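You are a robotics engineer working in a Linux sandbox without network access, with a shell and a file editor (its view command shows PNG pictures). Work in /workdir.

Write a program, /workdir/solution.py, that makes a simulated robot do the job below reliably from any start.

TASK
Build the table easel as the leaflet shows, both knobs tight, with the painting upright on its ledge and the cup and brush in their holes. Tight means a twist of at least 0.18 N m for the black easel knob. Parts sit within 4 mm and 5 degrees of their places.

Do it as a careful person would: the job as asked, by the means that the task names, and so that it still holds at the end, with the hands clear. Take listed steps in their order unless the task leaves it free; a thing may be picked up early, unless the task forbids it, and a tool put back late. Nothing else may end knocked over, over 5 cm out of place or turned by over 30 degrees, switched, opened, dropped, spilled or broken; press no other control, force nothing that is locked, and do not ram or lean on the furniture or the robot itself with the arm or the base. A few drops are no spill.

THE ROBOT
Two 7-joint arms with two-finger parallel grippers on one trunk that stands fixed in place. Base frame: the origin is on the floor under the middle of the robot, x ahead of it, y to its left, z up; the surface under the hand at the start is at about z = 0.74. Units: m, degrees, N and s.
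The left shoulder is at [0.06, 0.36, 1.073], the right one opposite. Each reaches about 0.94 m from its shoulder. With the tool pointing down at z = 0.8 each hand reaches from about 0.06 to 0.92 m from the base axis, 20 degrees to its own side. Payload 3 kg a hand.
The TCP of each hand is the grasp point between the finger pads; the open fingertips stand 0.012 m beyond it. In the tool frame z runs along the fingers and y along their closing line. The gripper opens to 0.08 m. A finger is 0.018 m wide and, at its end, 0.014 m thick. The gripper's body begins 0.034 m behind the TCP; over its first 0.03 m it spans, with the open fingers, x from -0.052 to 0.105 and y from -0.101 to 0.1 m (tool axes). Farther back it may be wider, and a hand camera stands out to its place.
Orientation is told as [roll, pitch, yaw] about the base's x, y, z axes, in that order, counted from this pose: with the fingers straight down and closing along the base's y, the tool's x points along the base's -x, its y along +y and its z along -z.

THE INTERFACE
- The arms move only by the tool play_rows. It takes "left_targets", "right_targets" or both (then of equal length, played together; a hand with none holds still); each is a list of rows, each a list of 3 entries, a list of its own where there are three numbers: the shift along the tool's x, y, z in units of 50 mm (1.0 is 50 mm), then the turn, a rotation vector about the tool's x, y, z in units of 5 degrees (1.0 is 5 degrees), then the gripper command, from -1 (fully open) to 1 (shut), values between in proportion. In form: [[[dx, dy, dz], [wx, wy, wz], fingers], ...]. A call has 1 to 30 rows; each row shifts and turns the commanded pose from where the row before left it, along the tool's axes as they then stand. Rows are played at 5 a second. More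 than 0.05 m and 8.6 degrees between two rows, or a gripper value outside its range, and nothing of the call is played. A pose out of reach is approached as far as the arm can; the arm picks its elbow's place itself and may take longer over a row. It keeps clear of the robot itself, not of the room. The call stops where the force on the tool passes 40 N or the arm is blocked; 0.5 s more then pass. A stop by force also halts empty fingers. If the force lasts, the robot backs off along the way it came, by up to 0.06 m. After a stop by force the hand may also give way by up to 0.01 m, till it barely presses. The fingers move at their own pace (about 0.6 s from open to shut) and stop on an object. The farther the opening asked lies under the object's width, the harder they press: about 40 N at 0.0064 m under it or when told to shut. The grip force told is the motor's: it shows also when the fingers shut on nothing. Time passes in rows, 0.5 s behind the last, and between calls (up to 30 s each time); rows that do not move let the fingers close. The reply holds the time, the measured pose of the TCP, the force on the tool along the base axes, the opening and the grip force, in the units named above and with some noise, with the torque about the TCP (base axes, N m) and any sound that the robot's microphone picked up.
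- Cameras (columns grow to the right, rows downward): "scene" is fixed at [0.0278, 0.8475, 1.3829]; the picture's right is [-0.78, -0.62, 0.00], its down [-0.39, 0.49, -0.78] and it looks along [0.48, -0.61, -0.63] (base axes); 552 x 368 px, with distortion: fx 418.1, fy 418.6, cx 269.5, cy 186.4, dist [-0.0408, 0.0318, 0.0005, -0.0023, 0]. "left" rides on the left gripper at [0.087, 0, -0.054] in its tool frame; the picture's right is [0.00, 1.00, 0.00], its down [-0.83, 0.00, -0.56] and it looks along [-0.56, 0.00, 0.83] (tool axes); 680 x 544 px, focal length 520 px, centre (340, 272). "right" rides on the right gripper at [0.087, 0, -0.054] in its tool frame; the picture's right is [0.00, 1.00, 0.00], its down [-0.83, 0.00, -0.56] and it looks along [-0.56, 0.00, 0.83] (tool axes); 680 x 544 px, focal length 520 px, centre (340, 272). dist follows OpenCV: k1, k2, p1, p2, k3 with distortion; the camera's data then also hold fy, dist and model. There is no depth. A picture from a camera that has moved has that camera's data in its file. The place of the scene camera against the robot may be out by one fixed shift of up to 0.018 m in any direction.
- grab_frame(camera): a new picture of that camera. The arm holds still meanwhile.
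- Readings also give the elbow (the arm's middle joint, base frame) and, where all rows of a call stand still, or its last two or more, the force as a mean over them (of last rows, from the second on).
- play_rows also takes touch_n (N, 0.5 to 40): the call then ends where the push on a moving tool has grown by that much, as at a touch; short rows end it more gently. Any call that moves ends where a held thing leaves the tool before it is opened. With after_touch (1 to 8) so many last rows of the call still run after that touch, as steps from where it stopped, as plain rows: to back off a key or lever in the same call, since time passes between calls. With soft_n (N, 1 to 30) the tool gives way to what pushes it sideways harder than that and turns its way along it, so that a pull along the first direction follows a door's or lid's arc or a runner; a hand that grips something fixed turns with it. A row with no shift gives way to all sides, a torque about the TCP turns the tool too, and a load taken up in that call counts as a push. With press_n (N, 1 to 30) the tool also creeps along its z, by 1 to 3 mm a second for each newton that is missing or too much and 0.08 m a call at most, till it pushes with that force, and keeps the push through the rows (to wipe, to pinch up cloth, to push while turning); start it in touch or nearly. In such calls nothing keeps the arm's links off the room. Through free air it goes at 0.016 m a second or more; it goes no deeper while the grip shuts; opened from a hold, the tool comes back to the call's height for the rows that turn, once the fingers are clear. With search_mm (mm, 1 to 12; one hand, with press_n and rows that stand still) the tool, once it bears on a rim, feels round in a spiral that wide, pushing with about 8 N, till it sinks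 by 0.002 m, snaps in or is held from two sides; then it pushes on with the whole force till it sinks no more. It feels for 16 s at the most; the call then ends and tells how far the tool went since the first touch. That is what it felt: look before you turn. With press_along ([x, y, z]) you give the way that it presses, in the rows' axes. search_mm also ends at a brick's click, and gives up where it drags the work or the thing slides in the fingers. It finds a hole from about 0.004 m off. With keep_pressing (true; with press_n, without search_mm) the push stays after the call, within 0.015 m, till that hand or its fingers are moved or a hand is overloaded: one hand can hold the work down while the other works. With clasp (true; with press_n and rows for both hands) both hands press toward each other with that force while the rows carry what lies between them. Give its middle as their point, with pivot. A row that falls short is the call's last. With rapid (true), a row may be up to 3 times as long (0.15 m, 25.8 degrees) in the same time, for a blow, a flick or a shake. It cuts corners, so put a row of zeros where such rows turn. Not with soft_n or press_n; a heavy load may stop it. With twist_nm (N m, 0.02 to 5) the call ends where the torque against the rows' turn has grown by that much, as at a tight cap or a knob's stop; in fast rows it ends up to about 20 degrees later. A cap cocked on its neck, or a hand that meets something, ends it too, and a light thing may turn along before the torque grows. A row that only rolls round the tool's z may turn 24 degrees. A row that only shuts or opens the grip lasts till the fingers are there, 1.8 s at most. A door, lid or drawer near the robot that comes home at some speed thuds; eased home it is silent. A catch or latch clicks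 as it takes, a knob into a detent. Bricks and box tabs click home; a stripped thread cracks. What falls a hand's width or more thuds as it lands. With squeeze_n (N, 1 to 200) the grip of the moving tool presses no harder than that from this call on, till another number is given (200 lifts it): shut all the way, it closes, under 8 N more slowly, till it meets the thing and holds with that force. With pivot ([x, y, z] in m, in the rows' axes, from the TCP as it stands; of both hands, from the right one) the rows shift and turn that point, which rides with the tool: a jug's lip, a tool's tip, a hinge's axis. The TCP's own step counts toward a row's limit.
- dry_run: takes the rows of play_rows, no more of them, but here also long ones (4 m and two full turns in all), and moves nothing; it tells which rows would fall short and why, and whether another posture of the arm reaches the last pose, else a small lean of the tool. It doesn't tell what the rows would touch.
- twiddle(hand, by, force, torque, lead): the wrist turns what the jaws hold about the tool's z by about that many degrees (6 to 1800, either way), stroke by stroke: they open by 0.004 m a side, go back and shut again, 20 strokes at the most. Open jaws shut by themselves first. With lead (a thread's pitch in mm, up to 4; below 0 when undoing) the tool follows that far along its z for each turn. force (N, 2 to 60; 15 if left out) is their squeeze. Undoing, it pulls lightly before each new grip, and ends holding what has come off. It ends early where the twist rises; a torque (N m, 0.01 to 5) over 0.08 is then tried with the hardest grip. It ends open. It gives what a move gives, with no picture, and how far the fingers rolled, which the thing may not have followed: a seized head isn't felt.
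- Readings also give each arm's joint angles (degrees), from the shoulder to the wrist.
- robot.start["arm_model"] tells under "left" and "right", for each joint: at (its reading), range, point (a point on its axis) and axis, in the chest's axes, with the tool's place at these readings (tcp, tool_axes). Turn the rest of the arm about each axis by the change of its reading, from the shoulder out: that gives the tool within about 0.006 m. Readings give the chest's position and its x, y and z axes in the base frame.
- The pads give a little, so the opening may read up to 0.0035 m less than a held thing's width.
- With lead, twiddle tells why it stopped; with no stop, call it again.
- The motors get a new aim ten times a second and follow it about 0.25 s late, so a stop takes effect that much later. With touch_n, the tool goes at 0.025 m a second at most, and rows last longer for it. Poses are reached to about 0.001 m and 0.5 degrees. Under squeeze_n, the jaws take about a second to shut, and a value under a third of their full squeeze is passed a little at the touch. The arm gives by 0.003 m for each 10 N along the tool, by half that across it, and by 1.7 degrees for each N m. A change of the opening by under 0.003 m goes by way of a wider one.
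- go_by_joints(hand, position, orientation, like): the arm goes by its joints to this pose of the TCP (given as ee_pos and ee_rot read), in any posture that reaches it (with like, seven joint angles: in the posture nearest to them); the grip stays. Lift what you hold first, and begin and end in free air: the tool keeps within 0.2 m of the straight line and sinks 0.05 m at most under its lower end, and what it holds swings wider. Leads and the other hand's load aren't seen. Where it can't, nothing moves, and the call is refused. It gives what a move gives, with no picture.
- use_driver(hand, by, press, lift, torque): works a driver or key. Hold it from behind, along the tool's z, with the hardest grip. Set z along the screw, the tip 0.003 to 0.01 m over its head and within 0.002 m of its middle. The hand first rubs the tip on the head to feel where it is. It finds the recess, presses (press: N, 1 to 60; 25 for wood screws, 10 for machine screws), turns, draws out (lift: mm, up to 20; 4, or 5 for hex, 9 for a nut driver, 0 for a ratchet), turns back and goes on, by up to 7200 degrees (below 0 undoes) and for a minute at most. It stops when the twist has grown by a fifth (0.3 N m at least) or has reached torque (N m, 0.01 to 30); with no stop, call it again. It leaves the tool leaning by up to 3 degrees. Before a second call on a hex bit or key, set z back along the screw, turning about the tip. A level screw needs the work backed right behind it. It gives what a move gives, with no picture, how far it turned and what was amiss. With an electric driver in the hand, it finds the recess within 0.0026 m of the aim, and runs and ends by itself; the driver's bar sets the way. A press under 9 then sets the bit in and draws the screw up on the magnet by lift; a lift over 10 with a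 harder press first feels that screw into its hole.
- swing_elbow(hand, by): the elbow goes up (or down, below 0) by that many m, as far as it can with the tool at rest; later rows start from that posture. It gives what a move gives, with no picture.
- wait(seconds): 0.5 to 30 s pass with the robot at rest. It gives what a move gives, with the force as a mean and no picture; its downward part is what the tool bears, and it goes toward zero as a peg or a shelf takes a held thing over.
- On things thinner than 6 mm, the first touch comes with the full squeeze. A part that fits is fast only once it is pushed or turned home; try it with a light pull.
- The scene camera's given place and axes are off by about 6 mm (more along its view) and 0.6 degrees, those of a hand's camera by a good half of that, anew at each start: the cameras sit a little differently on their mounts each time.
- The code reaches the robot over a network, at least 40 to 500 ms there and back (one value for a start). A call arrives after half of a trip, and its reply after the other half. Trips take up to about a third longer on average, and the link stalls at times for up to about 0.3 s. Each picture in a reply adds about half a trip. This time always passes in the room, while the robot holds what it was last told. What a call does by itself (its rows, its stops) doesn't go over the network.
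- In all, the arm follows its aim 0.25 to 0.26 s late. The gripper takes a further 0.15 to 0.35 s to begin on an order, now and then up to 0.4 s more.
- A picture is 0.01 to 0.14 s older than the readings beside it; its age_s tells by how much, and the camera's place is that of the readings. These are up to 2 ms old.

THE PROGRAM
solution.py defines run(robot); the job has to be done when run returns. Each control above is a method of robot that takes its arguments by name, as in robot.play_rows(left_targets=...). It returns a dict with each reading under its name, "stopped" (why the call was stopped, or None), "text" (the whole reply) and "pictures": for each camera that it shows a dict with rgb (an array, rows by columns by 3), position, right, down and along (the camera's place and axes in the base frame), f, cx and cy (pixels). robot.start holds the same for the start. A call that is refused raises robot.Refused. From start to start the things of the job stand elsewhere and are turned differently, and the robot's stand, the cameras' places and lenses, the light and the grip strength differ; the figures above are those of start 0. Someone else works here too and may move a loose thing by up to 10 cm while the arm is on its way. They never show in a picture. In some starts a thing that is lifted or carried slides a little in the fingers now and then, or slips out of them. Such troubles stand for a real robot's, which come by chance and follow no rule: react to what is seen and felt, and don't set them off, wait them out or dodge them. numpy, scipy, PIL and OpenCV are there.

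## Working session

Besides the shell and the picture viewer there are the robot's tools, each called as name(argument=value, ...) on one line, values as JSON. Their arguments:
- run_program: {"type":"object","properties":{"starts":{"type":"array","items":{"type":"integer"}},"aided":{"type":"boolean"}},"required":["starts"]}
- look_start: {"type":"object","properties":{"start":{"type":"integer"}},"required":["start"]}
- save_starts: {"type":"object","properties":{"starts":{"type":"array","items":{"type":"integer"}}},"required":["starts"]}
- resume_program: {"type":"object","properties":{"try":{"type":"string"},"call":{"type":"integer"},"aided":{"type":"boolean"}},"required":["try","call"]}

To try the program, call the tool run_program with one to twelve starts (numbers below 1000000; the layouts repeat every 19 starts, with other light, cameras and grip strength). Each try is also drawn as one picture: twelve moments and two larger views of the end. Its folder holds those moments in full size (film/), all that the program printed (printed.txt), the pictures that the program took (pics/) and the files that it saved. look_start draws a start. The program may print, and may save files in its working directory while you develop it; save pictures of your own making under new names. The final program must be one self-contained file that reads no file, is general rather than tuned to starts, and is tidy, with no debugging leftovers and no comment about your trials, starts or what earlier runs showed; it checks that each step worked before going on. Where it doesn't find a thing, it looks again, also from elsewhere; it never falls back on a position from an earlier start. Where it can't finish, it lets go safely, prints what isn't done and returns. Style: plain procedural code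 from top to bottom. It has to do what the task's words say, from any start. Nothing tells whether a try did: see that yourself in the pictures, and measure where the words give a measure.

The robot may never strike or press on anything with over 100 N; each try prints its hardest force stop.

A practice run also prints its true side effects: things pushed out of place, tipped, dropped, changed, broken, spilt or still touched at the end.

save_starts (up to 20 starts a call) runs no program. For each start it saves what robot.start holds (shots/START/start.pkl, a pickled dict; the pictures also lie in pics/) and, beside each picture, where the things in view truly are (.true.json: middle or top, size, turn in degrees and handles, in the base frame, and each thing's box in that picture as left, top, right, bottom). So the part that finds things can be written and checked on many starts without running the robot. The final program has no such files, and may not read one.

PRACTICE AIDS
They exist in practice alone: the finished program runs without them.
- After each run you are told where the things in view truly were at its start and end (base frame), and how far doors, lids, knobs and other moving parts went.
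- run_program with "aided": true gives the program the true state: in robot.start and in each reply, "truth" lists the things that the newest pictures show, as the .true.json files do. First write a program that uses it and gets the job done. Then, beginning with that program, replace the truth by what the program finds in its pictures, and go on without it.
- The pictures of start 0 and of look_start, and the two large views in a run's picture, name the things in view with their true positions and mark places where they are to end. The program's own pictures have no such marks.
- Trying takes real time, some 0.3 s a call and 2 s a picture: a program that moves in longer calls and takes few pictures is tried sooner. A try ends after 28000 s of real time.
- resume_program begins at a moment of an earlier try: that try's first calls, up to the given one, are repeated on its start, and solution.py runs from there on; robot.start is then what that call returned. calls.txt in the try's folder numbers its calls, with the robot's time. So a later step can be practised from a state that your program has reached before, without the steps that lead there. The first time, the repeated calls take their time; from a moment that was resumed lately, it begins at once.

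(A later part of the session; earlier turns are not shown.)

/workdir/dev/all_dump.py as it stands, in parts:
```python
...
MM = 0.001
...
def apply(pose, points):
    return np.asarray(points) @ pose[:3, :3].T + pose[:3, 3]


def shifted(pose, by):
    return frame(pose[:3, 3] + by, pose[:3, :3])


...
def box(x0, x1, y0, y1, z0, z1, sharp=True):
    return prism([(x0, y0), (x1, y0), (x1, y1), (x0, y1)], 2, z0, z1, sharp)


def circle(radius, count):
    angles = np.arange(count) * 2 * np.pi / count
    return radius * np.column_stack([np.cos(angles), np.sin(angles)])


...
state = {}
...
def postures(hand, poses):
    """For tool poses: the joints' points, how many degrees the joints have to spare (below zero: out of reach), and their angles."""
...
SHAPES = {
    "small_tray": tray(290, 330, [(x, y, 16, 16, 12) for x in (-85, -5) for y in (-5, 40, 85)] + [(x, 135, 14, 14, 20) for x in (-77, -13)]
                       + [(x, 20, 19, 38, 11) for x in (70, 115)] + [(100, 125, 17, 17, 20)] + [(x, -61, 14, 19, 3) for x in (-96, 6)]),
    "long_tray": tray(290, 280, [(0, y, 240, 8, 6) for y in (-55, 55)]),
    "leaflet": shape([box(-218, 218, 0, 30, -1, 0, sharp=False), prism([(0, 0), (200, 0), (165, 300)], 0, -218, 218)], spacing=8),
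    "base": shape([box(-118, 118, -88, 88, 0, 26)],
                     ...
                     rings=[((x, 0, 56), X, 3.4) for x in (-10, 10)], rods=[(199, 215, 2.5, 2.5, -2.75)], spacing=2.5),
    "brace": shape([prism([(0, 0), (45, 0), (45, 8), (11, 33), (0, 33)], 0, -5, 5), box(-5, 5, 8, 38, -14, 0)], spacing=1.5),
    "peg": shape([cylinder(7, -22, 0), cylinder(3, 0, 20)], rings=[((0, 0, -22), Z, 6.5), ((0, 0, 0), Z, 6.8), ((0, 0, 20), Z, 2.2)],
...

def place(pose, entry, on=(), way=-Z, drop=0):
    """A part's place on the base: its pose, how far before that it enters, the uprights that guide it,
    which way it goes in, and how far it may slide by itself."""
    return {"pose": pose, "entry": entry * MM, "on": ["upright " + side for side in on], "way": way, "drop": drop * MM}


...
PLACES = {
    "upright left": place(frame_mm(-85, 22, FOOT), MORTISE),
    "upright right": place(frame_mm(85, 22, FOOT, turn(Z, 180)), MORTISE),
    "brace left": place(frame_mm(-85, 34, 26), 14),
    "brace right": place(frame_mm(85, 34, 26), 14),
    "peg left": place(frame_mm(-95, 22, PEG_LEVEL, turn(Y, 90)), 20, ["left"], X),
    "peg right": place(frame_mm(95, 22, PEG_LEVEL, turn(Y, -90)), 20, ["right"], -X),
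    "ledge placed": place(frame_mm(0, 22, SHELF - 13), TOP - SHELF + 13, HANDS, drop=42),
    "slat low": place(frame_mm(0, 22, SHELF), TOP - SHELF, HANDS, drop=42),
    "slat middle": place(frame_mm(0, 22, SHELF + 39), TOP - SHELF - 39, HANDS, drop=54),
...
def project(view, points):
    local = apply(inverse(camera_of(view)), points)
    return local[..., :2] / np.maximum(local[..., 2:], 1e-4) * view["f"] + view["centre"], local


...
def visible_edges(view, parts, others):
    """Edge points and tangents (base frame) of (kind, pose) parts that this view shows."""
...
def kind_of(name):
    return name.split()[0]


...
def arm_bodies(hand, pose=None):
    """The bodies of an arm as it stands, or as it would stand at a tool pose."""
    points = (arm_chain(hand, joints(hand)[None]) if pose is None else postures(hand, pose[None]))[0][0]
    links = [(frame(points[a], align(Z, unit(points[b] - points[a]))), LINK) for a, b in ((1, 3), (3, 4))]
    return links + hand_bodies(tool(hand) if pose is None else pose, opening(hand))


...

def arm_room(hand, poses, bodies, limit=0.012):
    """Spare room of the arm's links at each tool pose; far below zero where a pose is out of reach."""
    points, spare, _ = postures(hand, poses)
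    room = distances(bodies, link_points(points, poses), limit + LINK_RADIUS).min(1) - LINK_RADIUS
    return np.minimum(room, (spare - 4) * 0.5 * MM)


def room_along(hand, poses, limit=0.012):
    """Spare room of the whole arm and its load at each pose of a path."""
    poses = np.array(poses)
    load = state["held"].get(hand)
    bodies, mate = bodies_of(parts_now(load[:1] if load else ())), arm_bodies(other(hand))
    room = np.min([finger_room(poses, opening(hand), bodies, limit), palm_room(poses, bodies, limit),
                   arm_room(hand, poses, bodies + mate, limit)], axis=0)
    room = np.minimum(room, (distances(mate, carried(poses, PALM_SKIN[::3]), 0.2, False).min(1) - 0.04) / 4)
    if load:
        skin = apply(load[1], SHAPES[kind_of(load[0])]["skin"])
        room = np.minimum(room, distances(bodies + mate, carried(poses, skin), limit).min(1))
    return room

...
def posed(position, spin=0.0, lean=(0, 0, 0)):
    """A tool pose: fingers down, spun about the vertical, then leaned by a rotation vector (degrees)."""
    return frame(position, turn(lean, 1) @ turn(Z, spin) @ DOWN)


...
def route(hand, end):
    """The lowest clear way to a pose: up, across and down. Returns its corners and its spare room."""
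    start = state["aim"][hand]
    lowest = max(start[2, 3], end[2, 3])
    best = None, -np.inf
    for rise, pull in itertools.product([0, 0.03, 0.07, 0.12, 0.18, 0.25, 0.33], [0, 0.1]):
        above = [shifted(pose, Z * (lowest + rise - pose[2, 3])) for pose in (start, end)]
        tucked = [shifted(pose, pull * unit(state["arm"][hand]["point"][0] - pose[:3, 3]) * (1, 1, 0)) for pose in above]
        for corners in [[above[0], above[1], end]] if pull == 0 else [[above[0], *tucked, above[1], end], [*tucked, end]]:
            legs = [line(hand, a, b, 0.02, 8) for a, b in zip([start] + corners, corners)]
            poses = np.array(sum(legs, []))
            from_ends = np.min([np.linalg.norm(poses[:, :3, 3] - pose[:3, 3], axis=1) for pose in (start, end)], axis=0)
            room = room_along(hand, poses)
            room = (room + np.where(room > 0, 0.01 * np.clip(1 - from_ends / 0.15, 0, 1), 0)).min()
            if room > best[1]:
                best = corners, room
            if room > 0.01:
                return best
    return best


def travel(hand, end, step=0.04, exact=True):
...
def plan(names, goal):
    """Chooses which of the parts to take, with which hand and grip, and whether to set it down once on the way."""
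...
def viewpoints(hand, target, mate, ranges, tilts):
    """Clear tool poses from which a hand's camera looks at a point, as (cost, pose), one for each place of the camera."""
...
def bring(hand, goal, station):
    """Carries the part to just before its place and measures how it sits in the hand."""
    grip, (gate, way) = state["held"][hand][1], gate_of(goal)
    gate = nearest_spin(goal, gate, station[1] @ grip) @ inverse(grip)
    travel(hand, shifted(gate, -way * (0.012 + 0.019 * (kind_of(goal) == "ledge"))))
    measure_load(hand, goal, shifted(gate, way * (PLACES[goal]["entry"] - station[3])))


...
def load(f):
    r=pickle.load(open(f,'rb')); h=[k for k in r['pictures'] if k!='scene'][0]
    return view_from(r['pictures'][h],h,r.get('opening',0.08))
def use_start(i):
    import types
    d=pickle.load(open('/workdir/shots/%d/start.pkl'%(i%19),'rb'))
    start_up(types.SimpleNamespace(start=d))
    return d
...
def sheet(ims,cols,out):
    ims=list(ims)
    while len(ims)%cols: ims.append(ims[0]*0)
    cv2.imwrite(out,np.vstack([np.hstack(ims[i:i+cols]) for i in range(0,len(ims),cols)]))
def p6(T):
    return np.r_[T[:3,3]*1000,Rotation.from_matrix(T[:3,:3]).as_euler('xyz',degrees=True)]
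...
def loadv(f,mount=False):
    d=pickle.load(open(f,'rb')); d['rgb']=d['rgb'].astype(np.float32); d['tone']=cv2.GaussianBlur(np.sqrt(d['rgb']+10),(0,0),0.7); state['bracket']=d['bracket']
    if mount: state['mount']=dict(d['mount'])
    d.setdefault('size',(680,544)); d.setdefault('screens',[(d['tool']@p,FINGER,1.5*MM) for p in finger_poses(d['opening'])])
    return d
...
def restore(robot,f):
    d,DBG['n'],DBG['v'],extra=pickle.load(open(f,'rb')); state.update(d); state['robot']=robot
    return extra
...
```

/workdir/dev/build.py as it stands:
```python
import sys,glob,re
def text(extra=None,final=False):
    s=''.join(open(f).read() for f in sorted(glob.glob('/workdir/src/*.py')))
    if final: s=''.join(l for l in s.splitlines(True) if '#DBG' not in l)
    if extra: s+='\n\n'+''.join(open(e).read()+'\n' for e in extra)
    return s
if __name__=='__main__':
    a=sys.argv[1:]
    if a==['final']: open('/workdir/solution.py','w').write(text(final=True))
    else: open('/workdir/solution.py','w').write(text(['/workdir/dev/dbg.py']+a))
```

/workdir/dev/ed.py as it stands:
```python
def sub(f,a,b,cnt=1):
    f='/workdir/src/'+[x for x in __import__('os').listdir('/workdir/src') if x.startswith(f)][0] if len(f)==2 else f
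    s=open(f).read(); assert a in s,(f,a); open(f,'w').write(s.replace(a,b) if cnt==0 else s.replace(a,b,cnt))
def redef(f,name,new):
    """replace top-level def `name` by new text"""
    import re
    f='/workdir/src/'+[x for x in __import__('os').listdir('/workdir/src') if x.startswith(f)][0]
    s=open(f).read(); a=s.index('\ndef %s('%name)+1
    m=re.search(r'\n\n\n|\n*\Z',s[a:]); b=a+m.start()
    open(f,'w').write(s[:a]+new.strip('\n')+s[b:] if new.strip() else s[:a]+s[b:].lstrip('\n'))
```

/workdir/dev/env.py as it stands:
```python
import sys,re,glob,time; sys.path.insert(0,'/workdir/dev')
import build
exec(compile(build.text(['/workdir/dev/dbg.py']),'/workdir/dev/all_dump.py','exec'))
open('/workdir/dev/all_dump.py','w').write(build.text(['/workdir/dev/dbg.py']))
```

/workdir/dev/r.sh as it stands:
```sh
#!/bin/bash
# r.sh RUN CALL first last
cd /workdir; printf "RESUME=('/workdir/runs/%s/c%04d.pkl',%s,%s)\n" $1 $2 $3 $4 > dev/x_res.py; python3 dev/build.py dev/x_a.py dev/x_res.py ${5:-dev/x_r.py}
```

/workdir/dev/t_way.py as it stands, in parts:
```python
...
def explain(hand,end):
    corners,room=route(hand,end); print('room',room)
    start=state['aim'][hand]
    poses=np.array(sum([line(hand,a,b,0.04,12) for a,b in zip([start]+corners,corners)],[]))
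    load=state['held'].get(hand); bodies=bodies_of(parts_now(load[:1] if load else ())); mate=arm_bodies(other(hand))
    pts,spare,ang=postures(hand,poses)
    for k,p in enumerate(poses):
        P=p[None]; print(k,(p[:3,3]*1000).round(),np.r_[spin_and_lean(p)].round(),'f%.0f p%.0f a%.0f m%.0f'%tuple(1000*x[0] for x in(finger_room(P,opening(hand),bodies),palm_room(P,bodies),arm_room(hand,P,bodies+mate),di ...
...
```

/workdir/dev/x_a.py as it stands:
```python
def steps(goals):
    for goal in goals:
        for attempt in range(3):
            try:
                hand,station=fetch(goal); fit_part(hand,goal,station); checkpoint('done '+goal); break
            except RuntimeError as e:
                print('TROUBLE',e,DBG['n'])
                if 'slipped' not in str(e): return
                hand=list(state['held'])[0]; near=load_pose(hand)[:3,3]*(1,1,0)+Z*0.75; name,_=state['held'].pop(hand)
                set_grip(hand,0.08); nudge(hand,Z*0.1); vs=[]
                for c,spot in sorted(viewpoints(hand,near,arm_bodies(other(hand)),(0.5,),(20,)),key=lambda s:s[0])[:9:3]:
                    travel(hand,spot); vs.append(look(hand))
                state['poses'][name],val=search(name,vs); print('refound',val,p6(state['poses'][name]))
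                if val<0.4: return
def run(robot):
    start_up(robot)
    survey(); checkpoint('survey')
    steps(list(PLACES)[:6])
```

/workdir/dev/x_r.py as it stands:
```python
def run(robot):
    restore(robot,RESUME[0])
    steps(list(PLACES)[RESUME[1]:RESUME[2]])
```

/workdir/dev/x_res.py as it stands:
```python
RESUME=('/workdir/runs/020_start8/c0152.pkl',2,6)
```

```bash
cd /workdir/dev && python3 - <<'EOF'
from ed import *
sub('40','''            room = room_along(hand, poses)
            room = (room + np.where(room > 0, 0.01 * np.clip(1 - from_ends / 0.15, 0, 1), 0)).min()
''','''            room = room_along(hand, poses) - pinch * (from_ends < 0.05)
            room = (room + np.where(room > 0, 0.01 * np.clip(1 - from_ends / 0.15, 0, 1), 0)).min()
''')
sub('40','''    best = None, -np.inf
''','''    best, pinch = (None, -np.inf), min(0, room_along(hand, [start])[0] - MM)
''')
sub('80','''    travel(hand, shifted(gate, -way * (0.012 + 0.019 * (kind_of(goal) == "ledge"))))''','''    travel(hand, shifted(gate, state["poses"]["base"][:3, :3] @ PLACES[goal]["hover"]))''')
sub('20','def place(pose, entry, on=(), way=-Z, drop=0):','def place(pose, entry, on=(), way=-Z, drop=0, hover=None):')
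sub('20','''"drop": drop * MM}''','''"drop": drop * MM,
            "hover": (-12 * way if hover is None else np.array(hover)) * MM}''')
sub('20','34, 26), 14)','34, 26), 14, hover=(0, 5, 10))',0)
sub('20','HANDS, drop=42),\n    "slat low"','HANDS, drop=42, hover=(0, 0, 31)),\n    "slat low"')
EOF
./r.sh 020_start8 152 2 6
```

```text
(no output)
```

resume_program(try="020_start8", call=152)

```text
start 8: the program ran to its end; ended at 605 s after 156 calls; force stops 0; side effects: easel brace0 is still touched; picture: runs/022_start8/film.png
truly, at the start (base frame, m): easel base middle [0.489, 0.207, 0.753], turned 5.0 degrees; easel upright middle [0.526, 0.648, 0.762], turned 5.0 degrees; easel brace middle [0.555, -0.13, 0.77], turned -90.0 degrees; red ledge peg middle [0.474, 0.026, 0.753], turned 0.0 degrees; easel upright middle [0.524, 0.596, 0.762], turned 5.0 degrees; easel brace middle [0.555, -0.175, 0.77], turned -90.0 degrees; red ledge peg middle [0.474, -0.056, 0.753], turned -180.0 degrees; easel ledge middle [0.447, 0.512, 0.769], turned 168.0 degrees; easel slat middle [0.53, -0.015, 0.765], turned -90.0 degrees; easel slat middle [0.575, -0.015, 0.765], turned -90.0 degrees; easel slat middle [0.62, -0.015, 0.765], turned -90.0 degrees; easel top rail middle [0.512, 0.428, 0.758], turned -3.0 degrees; flower painting middle [0.67, -0.015, 0.821], turned -90.0 degrees; teal dipper middle [0.537, -0.261, 0.757], turned 37.0 degrees; purple brush middle [0.66, -0.16, 0.823], turned -90.0 degrees; black easel knob middle [0.418, -0.216, 0.75], turned -127.0 degrees
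truly, at the end (base frame, m): easel base middle [0.489, 0.207, 0.753], turned 5.0 degrees; easel upright middle [0.572, 0.237, 0.854], turned -175.0 degrees; easel brace middle [0.401, 0.255, 0.792], turned 4.0 degrees; red ledge peg middle [0.474, 0.026, 0.753], turned 0.0 degrees; easel upright middle [0.403, 0.217, 0.855], turned 5.0 degrees; red ledge peg middle [0.474, -0.056, 0.753], turned -180.0 degrees; easel ledge middle [0.447, 0.512, 0.769], turned 168.0 degrees; easel slat middle [0.53, -0.015, 0.765], turned -90.0 degrees; easel slat middle [0.575, -0.015, 0.765], turned -90.0 degrees; easel top rail middle [0.512, 0.428, 0.758], turned -3.0 degrees; black easel knob middle [0.676, 0.186, 0.747], turned -23.0 degrees; small parts board middle [0.535, -0.06, 0.754], turned -90.0 degrees; long parts board middle [0.517, 0.536, 0.746], turned -93.0 degrees; table easel leaflet middle [0.858, 0.246, 0.873], turned -91.0 degrees
57  0.8 ] T [ 0.01 -0.   -0.01] w9.5 by as much as was asked; the c []
    hop [0.7 0. ] tool [-81.63  67.    57.91 179.77  34.07  88.3 ] load [-84.28  34.24  41.97   0.14  -0.14  -0.39] F [-0.  -0.   0.1] T [ 0.03 -0.03 -0.01] w9.5 by as much as was asked; the c []
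    hop [-0.7  0. ] tool [-83.15  66.83  55.51 179.87  34.07  88.4 ] load [-85.8   34.07  39.57   0.14  -0.06  -0.35] F [-0.69  3.57  1.4 ] T [0.05 0.01 0.  ] w9.5 by as much as was asked; the c []
    hop [0.  0.7] tool [-82.9   67.31  55.31 179.87  34.07  88.4 ] load [-85.55  34.55  39.37   0.14  -0.06  -0.35] F [-0.55  0.55 -0.2 ] T [ 0.02 -0.    0.  ] w9.5 by as much as was asked; the c []
    hop [ 0.  -0.7] tool [-82.49  66.37  57.51 179.77  33.77  88.6 ] load [-84.96  33.68  41.39   0.44  -0.15  -0.1 ] F [-0.12  5.43  0.5 ] T [0.06 0.   0.04] w9.5 by as much as was asked; the c []
    view 43 29 doubt 1.51
    view 44 28 doubt 0.49
    view 45 27 doubt 0.40
    anchor 43 0.89 0.97 [-0.1  -0.42 -0.03] [-0.08  0.45 -0.09 -0.04  0.03 -0.22]
    anchor 44 0.89 0.99 [-0.1  -0.42 -0.03] [-0.69 -0.32 -0.11 -0.09  0.06  0.34]
    anchor 45 0.89 0.94 [-0.1  -0.42 -0.03] [-0.48  0.09 -0.26 -0.    0.24  0.35]
    load brace 2 0.97 [-0.83  0.32  0.13  0.08  0.4  -0.58] [0.19 0.19 0.09 0.36 0.25 0.22]
    hop [0. 0.] tool [-81.45  67.06  55.71 179.37  34.36  88.32] load [-83.45  33.74  40.17   0.24  -0.08   0.4 ] F [-0.08  0.21 -0.4 ] T [0.01 0.02 0.01] w9.5 by as much as was asked; the c []
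    hop [0. 0.] tool [-82.36  67.04  55.51 179.37  34.26  88.32] load [-84.36  33.74  39.91   0.34  -0.09   0.39] F [-0.64  0.76 -0.1 ] T [ 0.01 -0.    0.02] w9.5 by as much as was asked; the c []
    hop [0.7 0. ] tool [-81.71  67.58  55.51 179.37  34.36  88.32] load [-83.71  34.26  39.97   0.24  -0.08   0.4 ] F [-0.33  0.83  0.7 ] T [ 0.03  0.02 -0.01] w9.5 by as much as was asked; the c []
    hop [-0.7  0. ] tool [-84.61  67.74  55.31 179.37  34.36  88.32] load [-86.6   34.42  39.77   0.24  -0.08   0.4 ] F [ 0.23 -0.82 -0.9 ] T [0.04 0.02 0.01] w9.5 by as much as was asked; the c []
    hop [0.  0.7] tool [-83.5   67.74  55.11 179.47  34.36  88.32] load [-85.55  34.42  39.57   0.24  -0.     0.34] F [-0.02 -0.2   0.7 ] T [-0.01 -0.01 -0.  ] w9.5 by as much as was asked; the c []
    hop [ 0.  -0.7] tool [-82.67  66.96  55.61 179.47  34.26  88.32] load [-84.72  33.67  40.01   0.34  -0.01   0.34] F [ 0.49  2.17 -0.7 ] T [0.04 0.04 0.  ] w9.5 by as much as was asked; the c []
TROUBLE the brace does not go in 308
```

```bash
cd /workdir/dev && cut -c1-190 ../runs/022_start8/printed.txt | head -34; cat tj.py; python3 tj.py 022_start8 3 0.62 37 38 39 43 44 45
```

```text
    view 35 31 doubt 0.56
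    view 36 30 doubt 0.20
    look_at brace 2 0.83 [ 0.26 -1.17 -0.23 -1.28 -0.26  0.39]
  plan 3.2 brace 2 left [  0.  33.  17. 180.  34.  90.]  drop 0
    pick brace 2 False width 9.5 [ 0.04  0.32 -0.11 -0.08  0.09 -0.08]
    view 37 28 doubt 1.17
    view 38 27 doubt 0.41
    view 39 26 doubt 0.36
    anchor 37 0.86 0.89 [-1.11  0.46 -0.02] [-0.   -0.43 -0.9  -0.34 -0.19 -0.01]
    anchor 38 0.86 0.92 [-1.11  0.46 -0.02] [-0.29 -0.02 -0.07 -0.06  0.26  0.22]
    anchor 39 0.86 0.99 [-1.11  0.46 -0.02] [-0.4  -0.24 -0.08 -0.14  0.08  0.22]
    load brace 2 0.94 [-1.29 -2.35 -1.2   0.23  0.82 -1.08] [0.2  0.21 0.12 0.36 0.26 0.33]
    hop [0. 0.] tool [-82.33  67.65  55.21 179.28  34.38  89.14] load [-84.5   34.29  39.74   0.35   0.14   0.26] F [-0.58  0.25 -0.4 ] T [-0.   -0.02  0.03] w9.5 by as much as was asked; th
    hop [0. 0.] tool [-82.72  67.79  54.71 179.28  34.48  89.14] load [-84.89  34.4   39.3    0.25   0.15   0.26] F [ 0.1  -0.01  1.3 ] T [0.   0.04 0.01] w9.5 by as much as was asked; the c
    hop [0.7 0. ] tool [-82.44  67.56  55.01 179.28  34.38  89.14] load [-84.61  34.2   39.54   0.35   0.14   0.26] F [-0.08 -0.9   0.4 ] T [0.01 0.03 0.  ] w9.5 by as much as was asked; the
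    hop [-0.7  0. ] tool [-84.46  67.44  55.71 179.28  34.38  89.14] load [-86.62  34.08  40.24   0.35   0.14   0.26] F [-0.42 -0.16 -0.  ] T [ 0.04 -0.    0.  ] w9.5 by as much as was asked
    hop [0.  0.7] tool [-82.19  68.14  55.31 179.28  34.38  89.14] load [-84.35  34.78  39.84   0.35   0.14   0.26] F [ 0.29 -0.13 -0.4 ] T [-0.01  0.03 -0.03] w9.5 by as much as was asked; 
    hop [ 0.  -0.7] tool [-82.71  66.78  57.21 179.28  34.38  89.14] load [-84.88  33.42  41.74   0.35   0.14   0.26] F [0.31 2.28 0.6 ] T [ 0.01 -0.01 -0.  ] w9.5 by as much as was asked; t
    view 40 30 doubt 1.39
    view 41 29 doubt 0.44
    view 42 28 doubt 0.37
    anchor 40 0.94 0.97 [ 0.47 -0.11 -0.06] [ 0.14  0.3  -0.24 -0.02  0.03 -0.35]
    anchor 41 0.94 0.97 [ 0.47 -0.11 -0.06] [-0.55 -0.15 -0.27 -0.13  0.08  0.25]
    anchor 42 0.94 0.93 [ 0.47 -0.11 -0.06] [-0.6  -0.11  0.02 -0.04  0.24  0.29]
    load brace 2 0.95 [ 0.76  0.5   0.08 -0.84 -0.52  0.01] [0.18 0.17 0.1  0.32 0.24 0.21]
    hop [0. 0.] tool [-83.45  66.86  56.71 179.37  34.27  88.4 ] load [-85.82  34.03  40.87  -0.07  -0.47  -0.07] F [-0.06  1.61  0.4 ] T [-0.   -0.02 -0.01] w9.5 by as much as was asked; th
    hop [0. 0.] tool [-82.43  66.97  55.41 179.87  34.07  88.3 ] load [-85.14  34.22  39.47   0.14  -0.06  -0.45] F [-0.75  0.57  0.8 ] T [ 0.01 -0.   -0.01] w9.5 by as much as was asked; th
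    hop [0.7 0. ] tool [-81.63  67.    57.91 179.77  34.07  88.3 ] load [-84.28  34.24  41.97   0.14  -0.14  -0.39] F [-0.  -0.   0.1] T [ 0.03 -0.03 -0.01] w9.5 by as much as was asked; the
    hop [-0.7  0. ] tool [-83.15  66.83  55.51 179.87  34.07  88.4 ] load [-85.8   34.07  39.57   0.14  -0.06  -0.35] F [-0.69  3.57  1.4 ] T [0.05 0.01 0.  ] w9.5 by as much as was asked; t
    hop [0.  0.7] tool [-82.9   67.31  55.31 179.87  34.07  88.4 ] load [-85.55  34.55  39.37   0.14  -0.06  -0.35] F [-0.55  0.55 -0.2 ] T [ 0.02 -0.    0.  ] w9.5 by as much as was asked; 
    hop [ 0.  -0.7] tool [-82.49  66.37  57.51 179.77  33.77  88.6 ] load [-84.96  33.68  41.39   0.44  -0.15  -0.1 ] F [-0.12  5.43  0.5 ] T [0.06 0.   0.04] w9.5 by as much as was asked; t
    view 43 29 doubt 1.51
    view 44 28 doubt 0.49
    view 45 27 doubt 0.40
import sys,cv2,numpy as np
d,cols,scale=sys.argv[1],int(sys.argv[2]),float(sys.argv[3]); ims=[]
for n in sys.argv[4:]:
    im=cv2.imread('/workdir/runs/%s/f%03d.jpg'%(d,int(n))); im=cv2.resize(im,None,fx=scale,fy=scale,interpolation=cv2.INTER_AREA); cv2.putText(im,n,(3,16),0,0.6,(0,255,255),1); ims.append(im)
while len(ims)%cols: ims.append(ims[0]*0)
cv2.imwrite('/workdir/dev/a.png',np.vstack([np.hstack(ims[i:i+cols]) for i in range(0,len(ims),cols)]))
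```

View /workdir/dev/a.png

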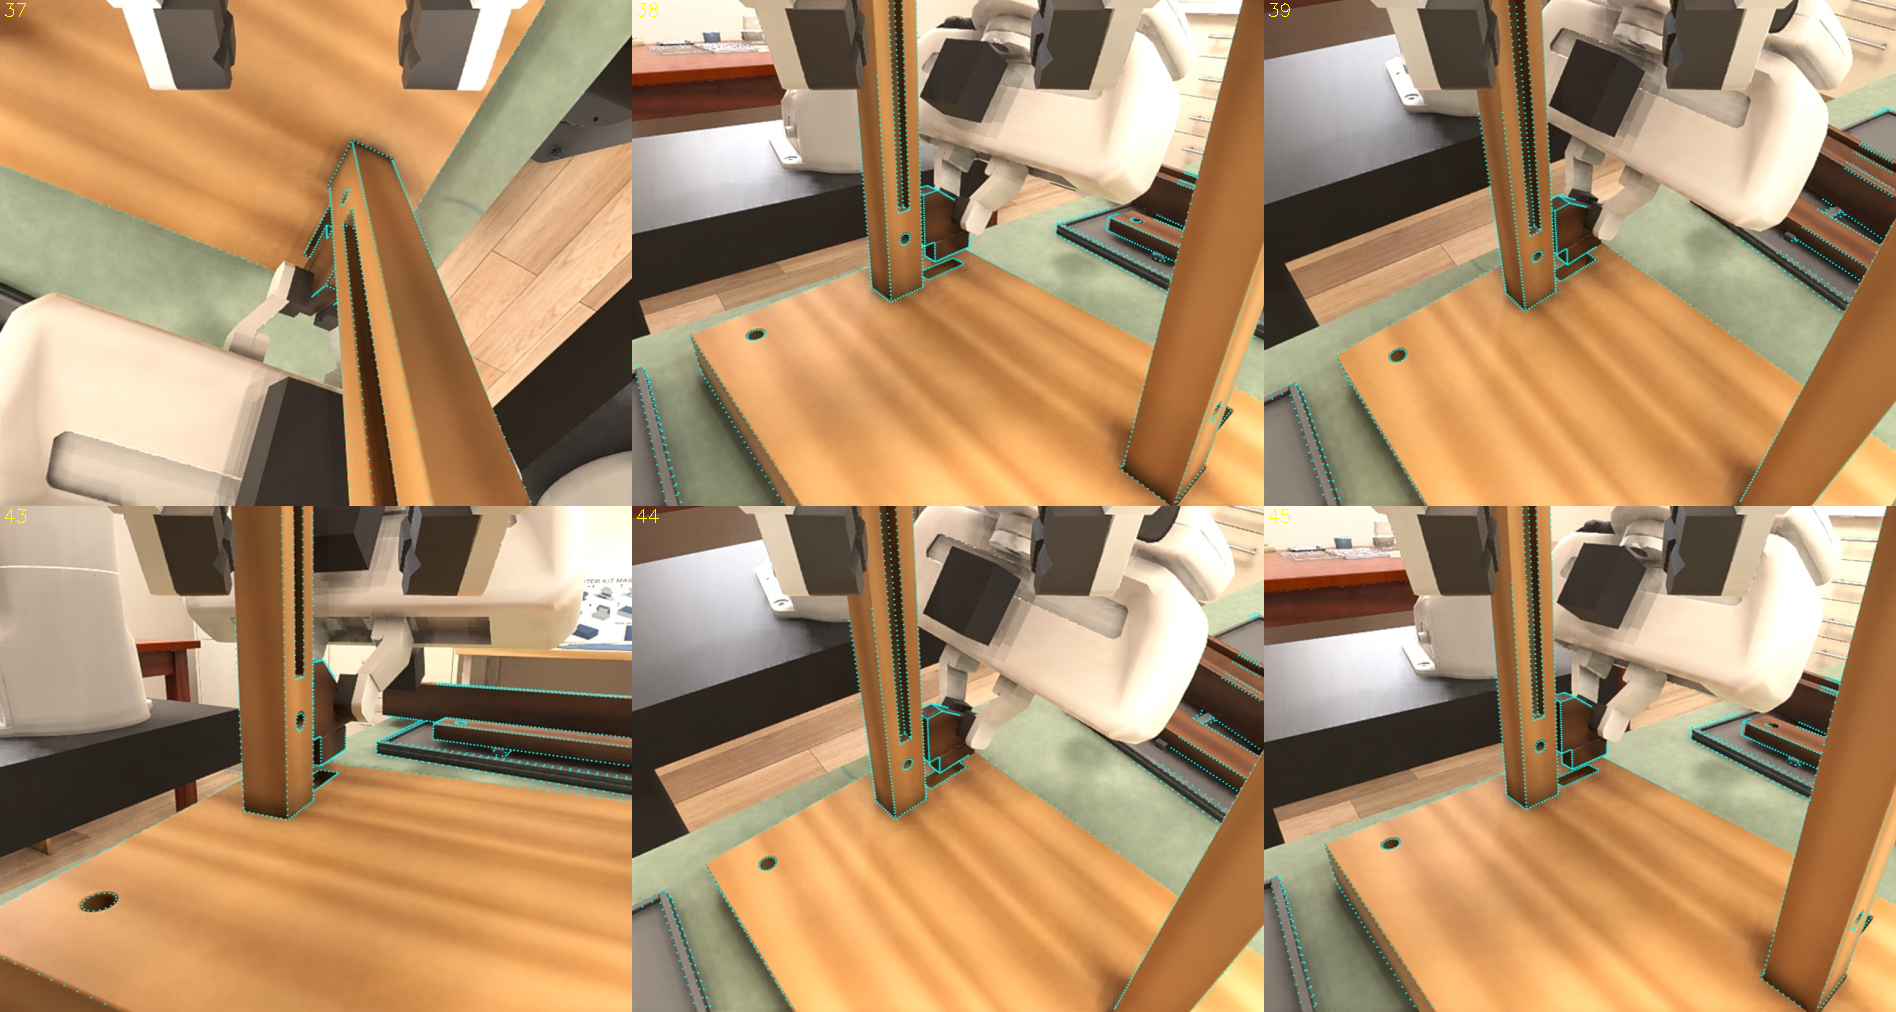

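```bash
cd /workdir/dev && export OMP_NUM_THREADS=1 && cat > tz.py <<'EOF'
# tz.py RUN name(kind) size cols ids... : zoom on a part, raw + overlay
from env import *
run,kind,half,cols=sys.argv[1],sys.argv[2],float(sys.argv[3]),int(sys.argv[4]); use_start(int(run.split('start')[1])); ims=[]; raws=[]
for n in sys.argv[5:]:
    v=loadv('../runs/%s/v%03d.pkl'%(run,int(n)),True); f=pickle.load(open('../runs/%s/f%03d.pkl'%(run,int(n)),'rb')); v['given']=f['given']
    held=[p for k,p in f['parts'][len(f['poses']):] if k==kind]
    pose=f['poses'][kind] if kind in f['poses'] else held[0]
    c,l=project(v,apply(pose,SHAPES[kind_of(kind)]['middle'])); s=half*MM*v['f']/l[2]; z=240/s
    M=np.float32([[z,0,240-z*c[0]],[0,z,240-z*c[1]]]); im=cv2.warpAffine((255*(v['rgb'][...,::-1]/255)**0.6).astype(np.uint8),M,(480,480),flags=cv2.INTER_CUBIC); raws.append(im[::-1,::-1].copy())
    for p in project(v,visible_edges(v,f['parts'],[])[0])[0]: cv2.circle(im,tuple(int(round(x*16)) for x in M@np.r_[p,1]),14,(255,255,0),-1,cv2.LINE_AA,4)
    ims.append(im[::-1,::-1].copy())
sheet(raws+ims,cols,'a.png')
EOF
python3 tz.py 022_start8 brace 45 4 38 43 44 35
```

```text
Traceback (most recent call last):
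  File "/workdir/dev/tz.py", line 7, in <module>
    pose=f['poses'][kind] if kind in f['poses'] else held[0]
                                                     ~~~~^^^
IndexError: list index out of range
```

```bash
cd /workdir/dev && export OMP_NUM_THREADS=1 && python3 tz.py 022_start8 brace 45 4 38 43 44 41
```

```text
(no output)
```

View /workdir/dev/a.png

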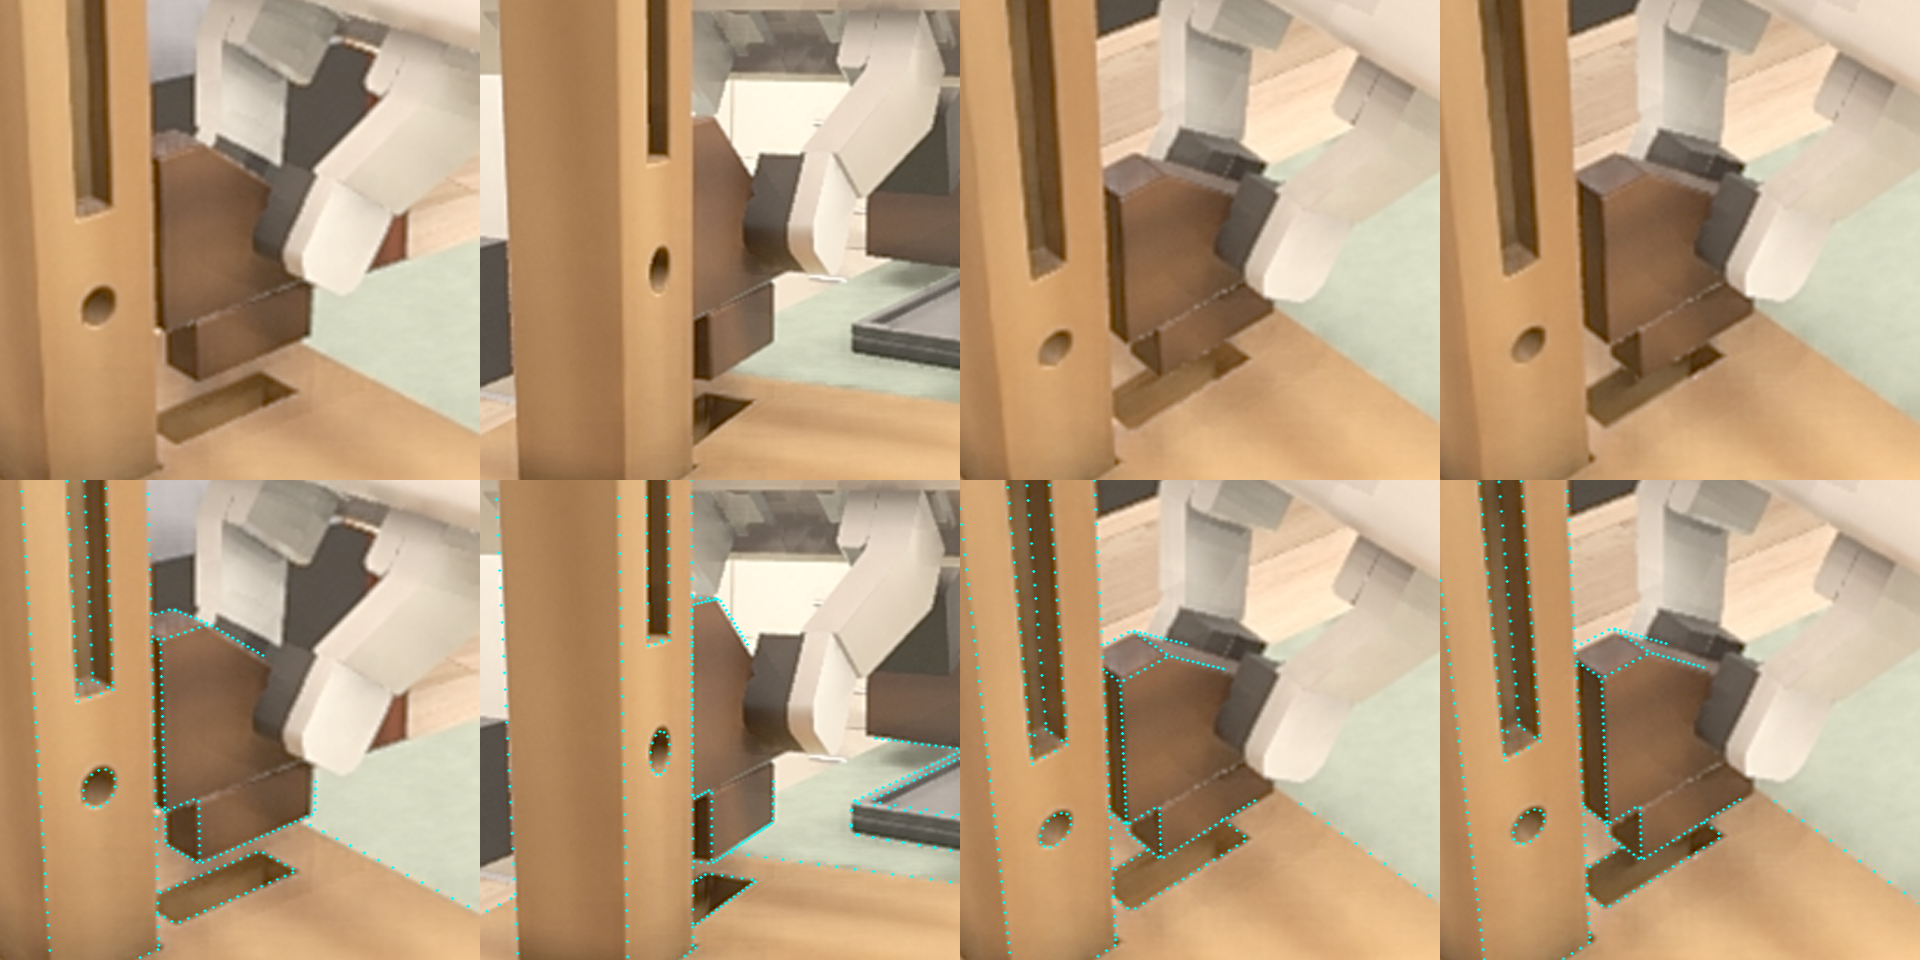

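```bash
cd /workdir/dev && python3 - <<'EOF'
from ed import *
sub('20','box(-5, 5, 8, 38, -14, 0)','box(-5, 5, 7.5, 37.5, -14, 0)')
sub('20','85, 34, 26)','85, 34.5, 26)',0)
EOF
./r.sh 020_start8 152 2 6
```

```text
(no output)
```

resume_program(try="020_start8", call=152)

```text
start 8: the program ran to its end; ended at 490 s after 39 calls; force stops 0; side effects: none; picture: runs/023_start8/film.png
truly, at the start (base frame, m): easel base middle [0.489, 0.207, 0.753], turned 5.0 degrees; easel upright middle [0.526, 0.648, 0.762], turned 5.0 degrees; easel brace middle [0.555, -0.13, 0.77], turned -90.0 degrees; red ledge peg middle [0.474, 0.026, 0.753], turned 0.0 degrees; easel upright middle [0.524, 0.596, 0.762], turned 5.0 degrees; easel brace middle [0.555, -0.175, 0.77], turned -90.0 degrees; red ledge peg middle [0.474, -0.056, 0.753], turned -180.0 degrees; easel ledge middle [0.447, 0.512, 0.769], turned 168.0 degrees; easel slat middle [0.53, -0.015, 0.765], turned -90.0 degrees; easel slat middle [0.575, -0.015, 0.765], turned -90.0 degrees; easel slat middle [0.62, -0.015, 0.765], turned -90.0 degrees; easel top rail middle [0.512, 0.428, 0.758], turned -3.0 degrees; flower painting middle [0.67, -0.015, 0.821], turned -90.0 degrees; teal dipper middle [0.537, -0.261, 0.757], turned 37.0 degrees; purple brush middle [0.66, -0.16, 0.823], turned -90.0 degrees; black easel knob middle [0.418, -0.216, 0.75], turned -127.0 degrees
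truly, at the end (base frame, m): easel base middle [0.489, 0.207, 0.753], turned 5.0 degrees; easel upright middle [0.572, 0.237, 0.854], turned -175.0 degrees; easel brace middle [0.4, 0.257, 0.776], turned 5.0 degrees; red ledge peg middle [0.474, -0.056, 0.753], turned -180.0 degrees; easel ledge middle [0.447, 0.512, 0.769], turned 168.0 degrees; easel slat middle [0.53, -0.015, 0.765], turned -90.0 degrees; easel slat middle [0.575, -0.015, 0.765], turned -90.0 degrees; easel top rail middle [0.512, 0.428, 0.758], turned -3.0 degrees; flower painting middle [0.67, -0.015, 0.821], turned -90.0 degrees; purple brush middle [0.66, -0.16, 0.823], turned -90.0 degrees; black easel knob middle [0.676, 0.186, 0.747], turned -23.0 degrees; long parts board middle [0.517, 0.536, 0.746], turned -93.0 degrees; small parts board middle [0.535, -0.06, 0.754], turned -90.0 degrees
    view 35 31 doubt 0.56
    view 36 30 doubt 0.20
    look_at brace 2 0.85 [ 0.16 -1.12 -0.49 -1.21 -0.51  0.43]
  plan 3.2 brace 2 left [  0.  33.  17. 180.  34.  90.]  drop 0
    pick brace 2 False width 9.3 [ 0.84  0.75  0.67  0.23  0.14 -0.08]
    view 37 26 doubt 1.20
    view 38 25 doubt 0.54
    view 39 24 doubt 0.40
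    anchor 37 0.87 0.87 [-0.94  0.19 -0.09] [-0.29 -0.21 -0.97 -0.39 -0.16  0.07]
    anchor 38 0.87 0.96 [-0.94  0.19 -0.09] [-0.01  0.61  0.14 -0.11  0.06 -0.26]
    anchor 39 0.87 0.94 [-0.94  0.19 -0.09] [ 0.11 -0.05  0.69 -0.04  0.03  0.03]
    load brace 2 0.88 [-2.87 -1.96 -1.02  0.32  1.04 -0.08] [0.21 0.16 0.14 0.32 0.36 0.34]
    hop [0. 0.] tool [ -83.24   69.11   49.4  -179.92   34.48   90.31] load [-85.14  34.18  35.62   0.31   0.06   0.27] F [-0.05  0.61 -0.3 ] T [-0.03  0.    0.02] w9.3  []
    slide tool [ -83.     69.49   43.2  -179.82   34.48   90.41] load [-84.89  34.56  29.42   0.31   0.14   0.31] F [-0.27 -0.78  0.1 ] T [-0.03  0.04 -0.01] w9.3  []
    home tool [ -82.99   69.59   41.8  -179.92   34.48   90.31] load [-84.89  34.66  28.02   0.31   0.06   0.27] F [-0.19  0.12  0.2 ] T [0.   0.01 0.  ] w9.3 by as much as was asked; the c []
    view 40 23 doubt 1.55
    view 41 22 doubt 1.15
    view 42 21 doubt 0.91
    anchor 40 0.89 0.96 [0.11 0.19 0.04] [ 0.05 -0.39 -0.16 -0.14 -0.14 -0.02]
    anchor 41 0.89 0.97 [0.11 0.19 0.04] [-0.18  0.1  -0.47 -0.33 -0.09 -0.02]
    anchor 42 0.89 0.97 [0.11 0.19 0.04] [ 0.1  -0.02 -0.9  -0.33 -0.09  0.01]
    refit brace left 0.96 [-0.11 -0.29  0.95 -0.05 -0.61 -0.28]
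== call 189 done brace left t=479 cpu=11
TROUBLE the left hand finds no place to look from 191
```

```bash
cd /workdir/dev && export OMP_NUM_THREADS=1 OPENBLAS_NUM_THREADS=1 && cat > t_x.py <<'EOF'
from t_way import *
restore(None,'../runs/023_start8/c0189.pkl')
print([ (k,p6(v)) for k,v in state['poses'].items() if 'brace' in k])
r=plan(['brace 1'],'brace right'); print(r[0],r[2],p6(r[3]['tool']),r[6])
v=loadv('../runs/023_start8/v042.pkl')
state['read']['right_ee_pos']=[0.34,-0.68,1.2]; state['read']['right_ee_rot']=[0,0,0]; state['read']['right_joint angles']=postures('right',posed((0.34,-0.68,1.2))[None])[2][0]
sp=viewpoints('left',state['poses']['brace 1'][:3,3],arm_bodies('right'),(0.22,0.38),(20,40)); print(len(sp))
explain('left',sp[0][1])
EOF
python3 t_x.py | cut -c1-150; tail -5 ../runs/023_start8/log.txt
```

```text
[('brace 1', array([ 531.72, -176.1 ,  760.33,    0.18,   -0.36,  -90.01])), ('brace left', array([400.2 , 232.49, 766.95,  -0.07,  -0.59,   4.83]))]
3.764320381085338 left [  0.  26.  17. 180.   0. -90.] [[-0.87  0.5   0.    0.41]
 [-0.5  -0.87 -0.   -0.03]
 [ 0.    0.    1.    0.76]
 [ 0.    0.    0.    1.  ]]
49
room 0.0009847997917750177
0 [398. 267. 861.] [-85. -35.  -3.   0.] f12 p12 a2 m106 tot2 8.0 [   5.   -4.    3.  162.   71.   37. -141.]
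1 [398. 267. 897.] [-85. -35.  -3.   0.] f12 p12 a1 m141 tot1 6.0 [   6.  -12.    0.  164.   63.   39. -132.]
2 [398. 267. 932.] [-85. -35.  -3.   0.] f12 p12 a1 m176 tot1 5.0 [   7.  -19.   -2.  165.   55.   43. -124.]
3 [398. 267. 968.] [-85. -35.  -3.   0.] f12 p12 a1 m200 tot1 6.0 [   7.  -26.   -4.  164.   48.   47. -116.]
4 [ 398.  267. 1003.] [-85. -35.  -3.   0.] f12 p12 a1 m200 tot1 7.0 [   7.  -31.   -5.  163.   43.   51. -110.]
5 [ 398.  267. 1038.] [-85. -35.  -3.   0.] f12 p12 a3 m200 tot3 9.0 [   7.  -35.   -5.  161.   39.   56. -105.]
6 [ 398.  267. 1074.] [-85. -35.  -3.   0.] f12 p12 a4 m200 tot4 12.0 [   7.  -39.   -6.  158.   36.   61. -101.]
7 [ 409.  230. 1074.] [-77. -32.  -2.   0.] f12 p12 a5 m200 tot5 15.0 [ 10. -35.  -2. 155.  36.  58. -88.]
8 [ 420.  193. 1074.] [-70. -29.  -0.   0.] f12 p12 a7 m200 tot7 18.0 [ 13. -31.   2. 152.  35.  56. -75.]
9 [ 430.  156. 1074.] [-63. -26.   1.   0.] f12 p12 a9 m200 tot9 23.0 [ 15. -26.   5. 147.  34.  55. -62.]
10 [ 441.  120. 1074.] [-56. -23.   3.   0.] f12 p12 a12 m200 tot12 28.0 [ 16. -20.   9. 142.  31.  55. -49.]
11 [ 452.   83. 1074.] [-49. -20.   4.   0.] f12 p12 a12 m200 tot12 34.0 [ 17. -15.  12. 136.  28.  55. -36.]
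12 [ 463.   46. 1074.] [-42. -17.   6.   0.] f12 p12 a12 m200 tot12 40.0 [ 18.  -9.  15. 130.  24.  57. -23.]
13 [ 473.    9. 1074.] [-35. -14.   7.   0.] f12 p12 a12 m200 tot12 48.0 [ 18.  -2.  18. 122.  19.  59.  -9.]
14 [ 484.  -28. 1074.] [-28. -12.   8.   0.] f12 p12 a12 m200 tot12 50.0 [ 19.   5.  20. 114.  15.  62.   4.]
15 [ 495.  -65. 1074.] [-21.  -9.  10.   0.] f12 p12 a12 m200 tot12 49.0 [ 22.  12.  21. 104.  10.  67.  17.]
16 [ 506. -102. 1074.] [-14.  -6.  11.   0.] f12 p12 a12 m200 tot12 50.0 [25. 20. 20. 92.  5. 73. 29.]
17 [ 516. -138. 1074.] [-7. -3. 13.  0.] f12 p12 a12 m200 tot12 44.0 [30. 29. 19. 78.  2. 81. 40.]
18 [ 527. -175. 1074.] [ 0.  0. 14.  0.] f12 p12 a10 m200 tot10 24.0 [36. 41. 16. 58.  0. 91. 50.]
19 [ 527. -175. 1038.] [ 0.  0. 14.  0.] f12 p12 a12 m200 tot12 30.0 [36. 41. 16. 64.  0. 86. 49.]
20 [ 527. -175. 1002.] [ 0.  0. 14.  0.] f12 p12 a12 m200 tot12 34.0 [35. 41. 16. 68. -0. 81. 49.]
21 [ 527. -175.  966.] [ 0.  0. 14.  0.] f12 p12 a12 m200 tot12 37.0 [35. 43. 16. 71. -0. 77. 48.]
22 [ 527. -175.  930.] [ 0.  0. 14.  0.] f12 p12 a12 m200 tot12 39.0 [35. 45. 16. 73. -1. 73. 48.]
23 [ 527. -175.  894.] [ 0.  0. 14.  0.] f12 p12 a12 m182 tot12 40.0 [36. 47. 16. 74. -1. 69. 48.]
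189 grab_frame {'camera': 'right'} -> None
190 play_rows {'right_targets': 28} -> None
    right [ 334.5 -678.5 1198.6] [0.1, 0.1, -0.5] F[0.3, -0.1, 1.0] T[-0.04, -0.01, 0.02] w33.5 g0 q[-60.8, -25.5, 9.4, 125.5, 4.1, 79.9, -52.6]
191 go_by_joints {'hand': 'right', 'position': [0.34, -0.68, 1.2], 'orientation': [0.0, 0.0, 0.0], 'like': [-23.175423357305725, -26.42171261902092, -20.804424791565097, 124.5639852640741, -9.218445520376076, 80.47798762347047, -40.40822684025647]} -> None
    right [ 340.4 -679.5 1200.3] [-0.1, 0.1, 0.1] F[-0.8, 0.8, -0.3] T[0.0, 0.01, -0.01] w33.5 g0 q[-22.9, -26.4, -20.9, 124.5, -9.4, 80.6, -40.3]
```

```bash
cd /workdir/dev && python3 - <<'EOF'
from ed import *
sub('35','def arm_room(hand, poses, bodies, limit=0.012):','def arm_room(hand, poses, bodies, limit=0.012, reserve=28):')
sub('35','''    """Spare room of the arm's links at each tool pose; far below zero where a pose is out of reach."""''','''    """Spare room of the arm's links at each tool pose; it shrinks where a joint has less than its reserve (degrees) left."""''')
sub('35','np.minimum(room, (spare - 4) * 0.5 * MM)','np.minimum(room, 0.014 * (spare / reserve - 1 / 7))')
sub('35','arm_room(hand, poses, bodies + mate, limit)]','arm_room(hand, poses, bodies + mate, limit, 3)]')
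EOF
./r.sh 023_start8 189 3 6
```

```text
(no output)
```

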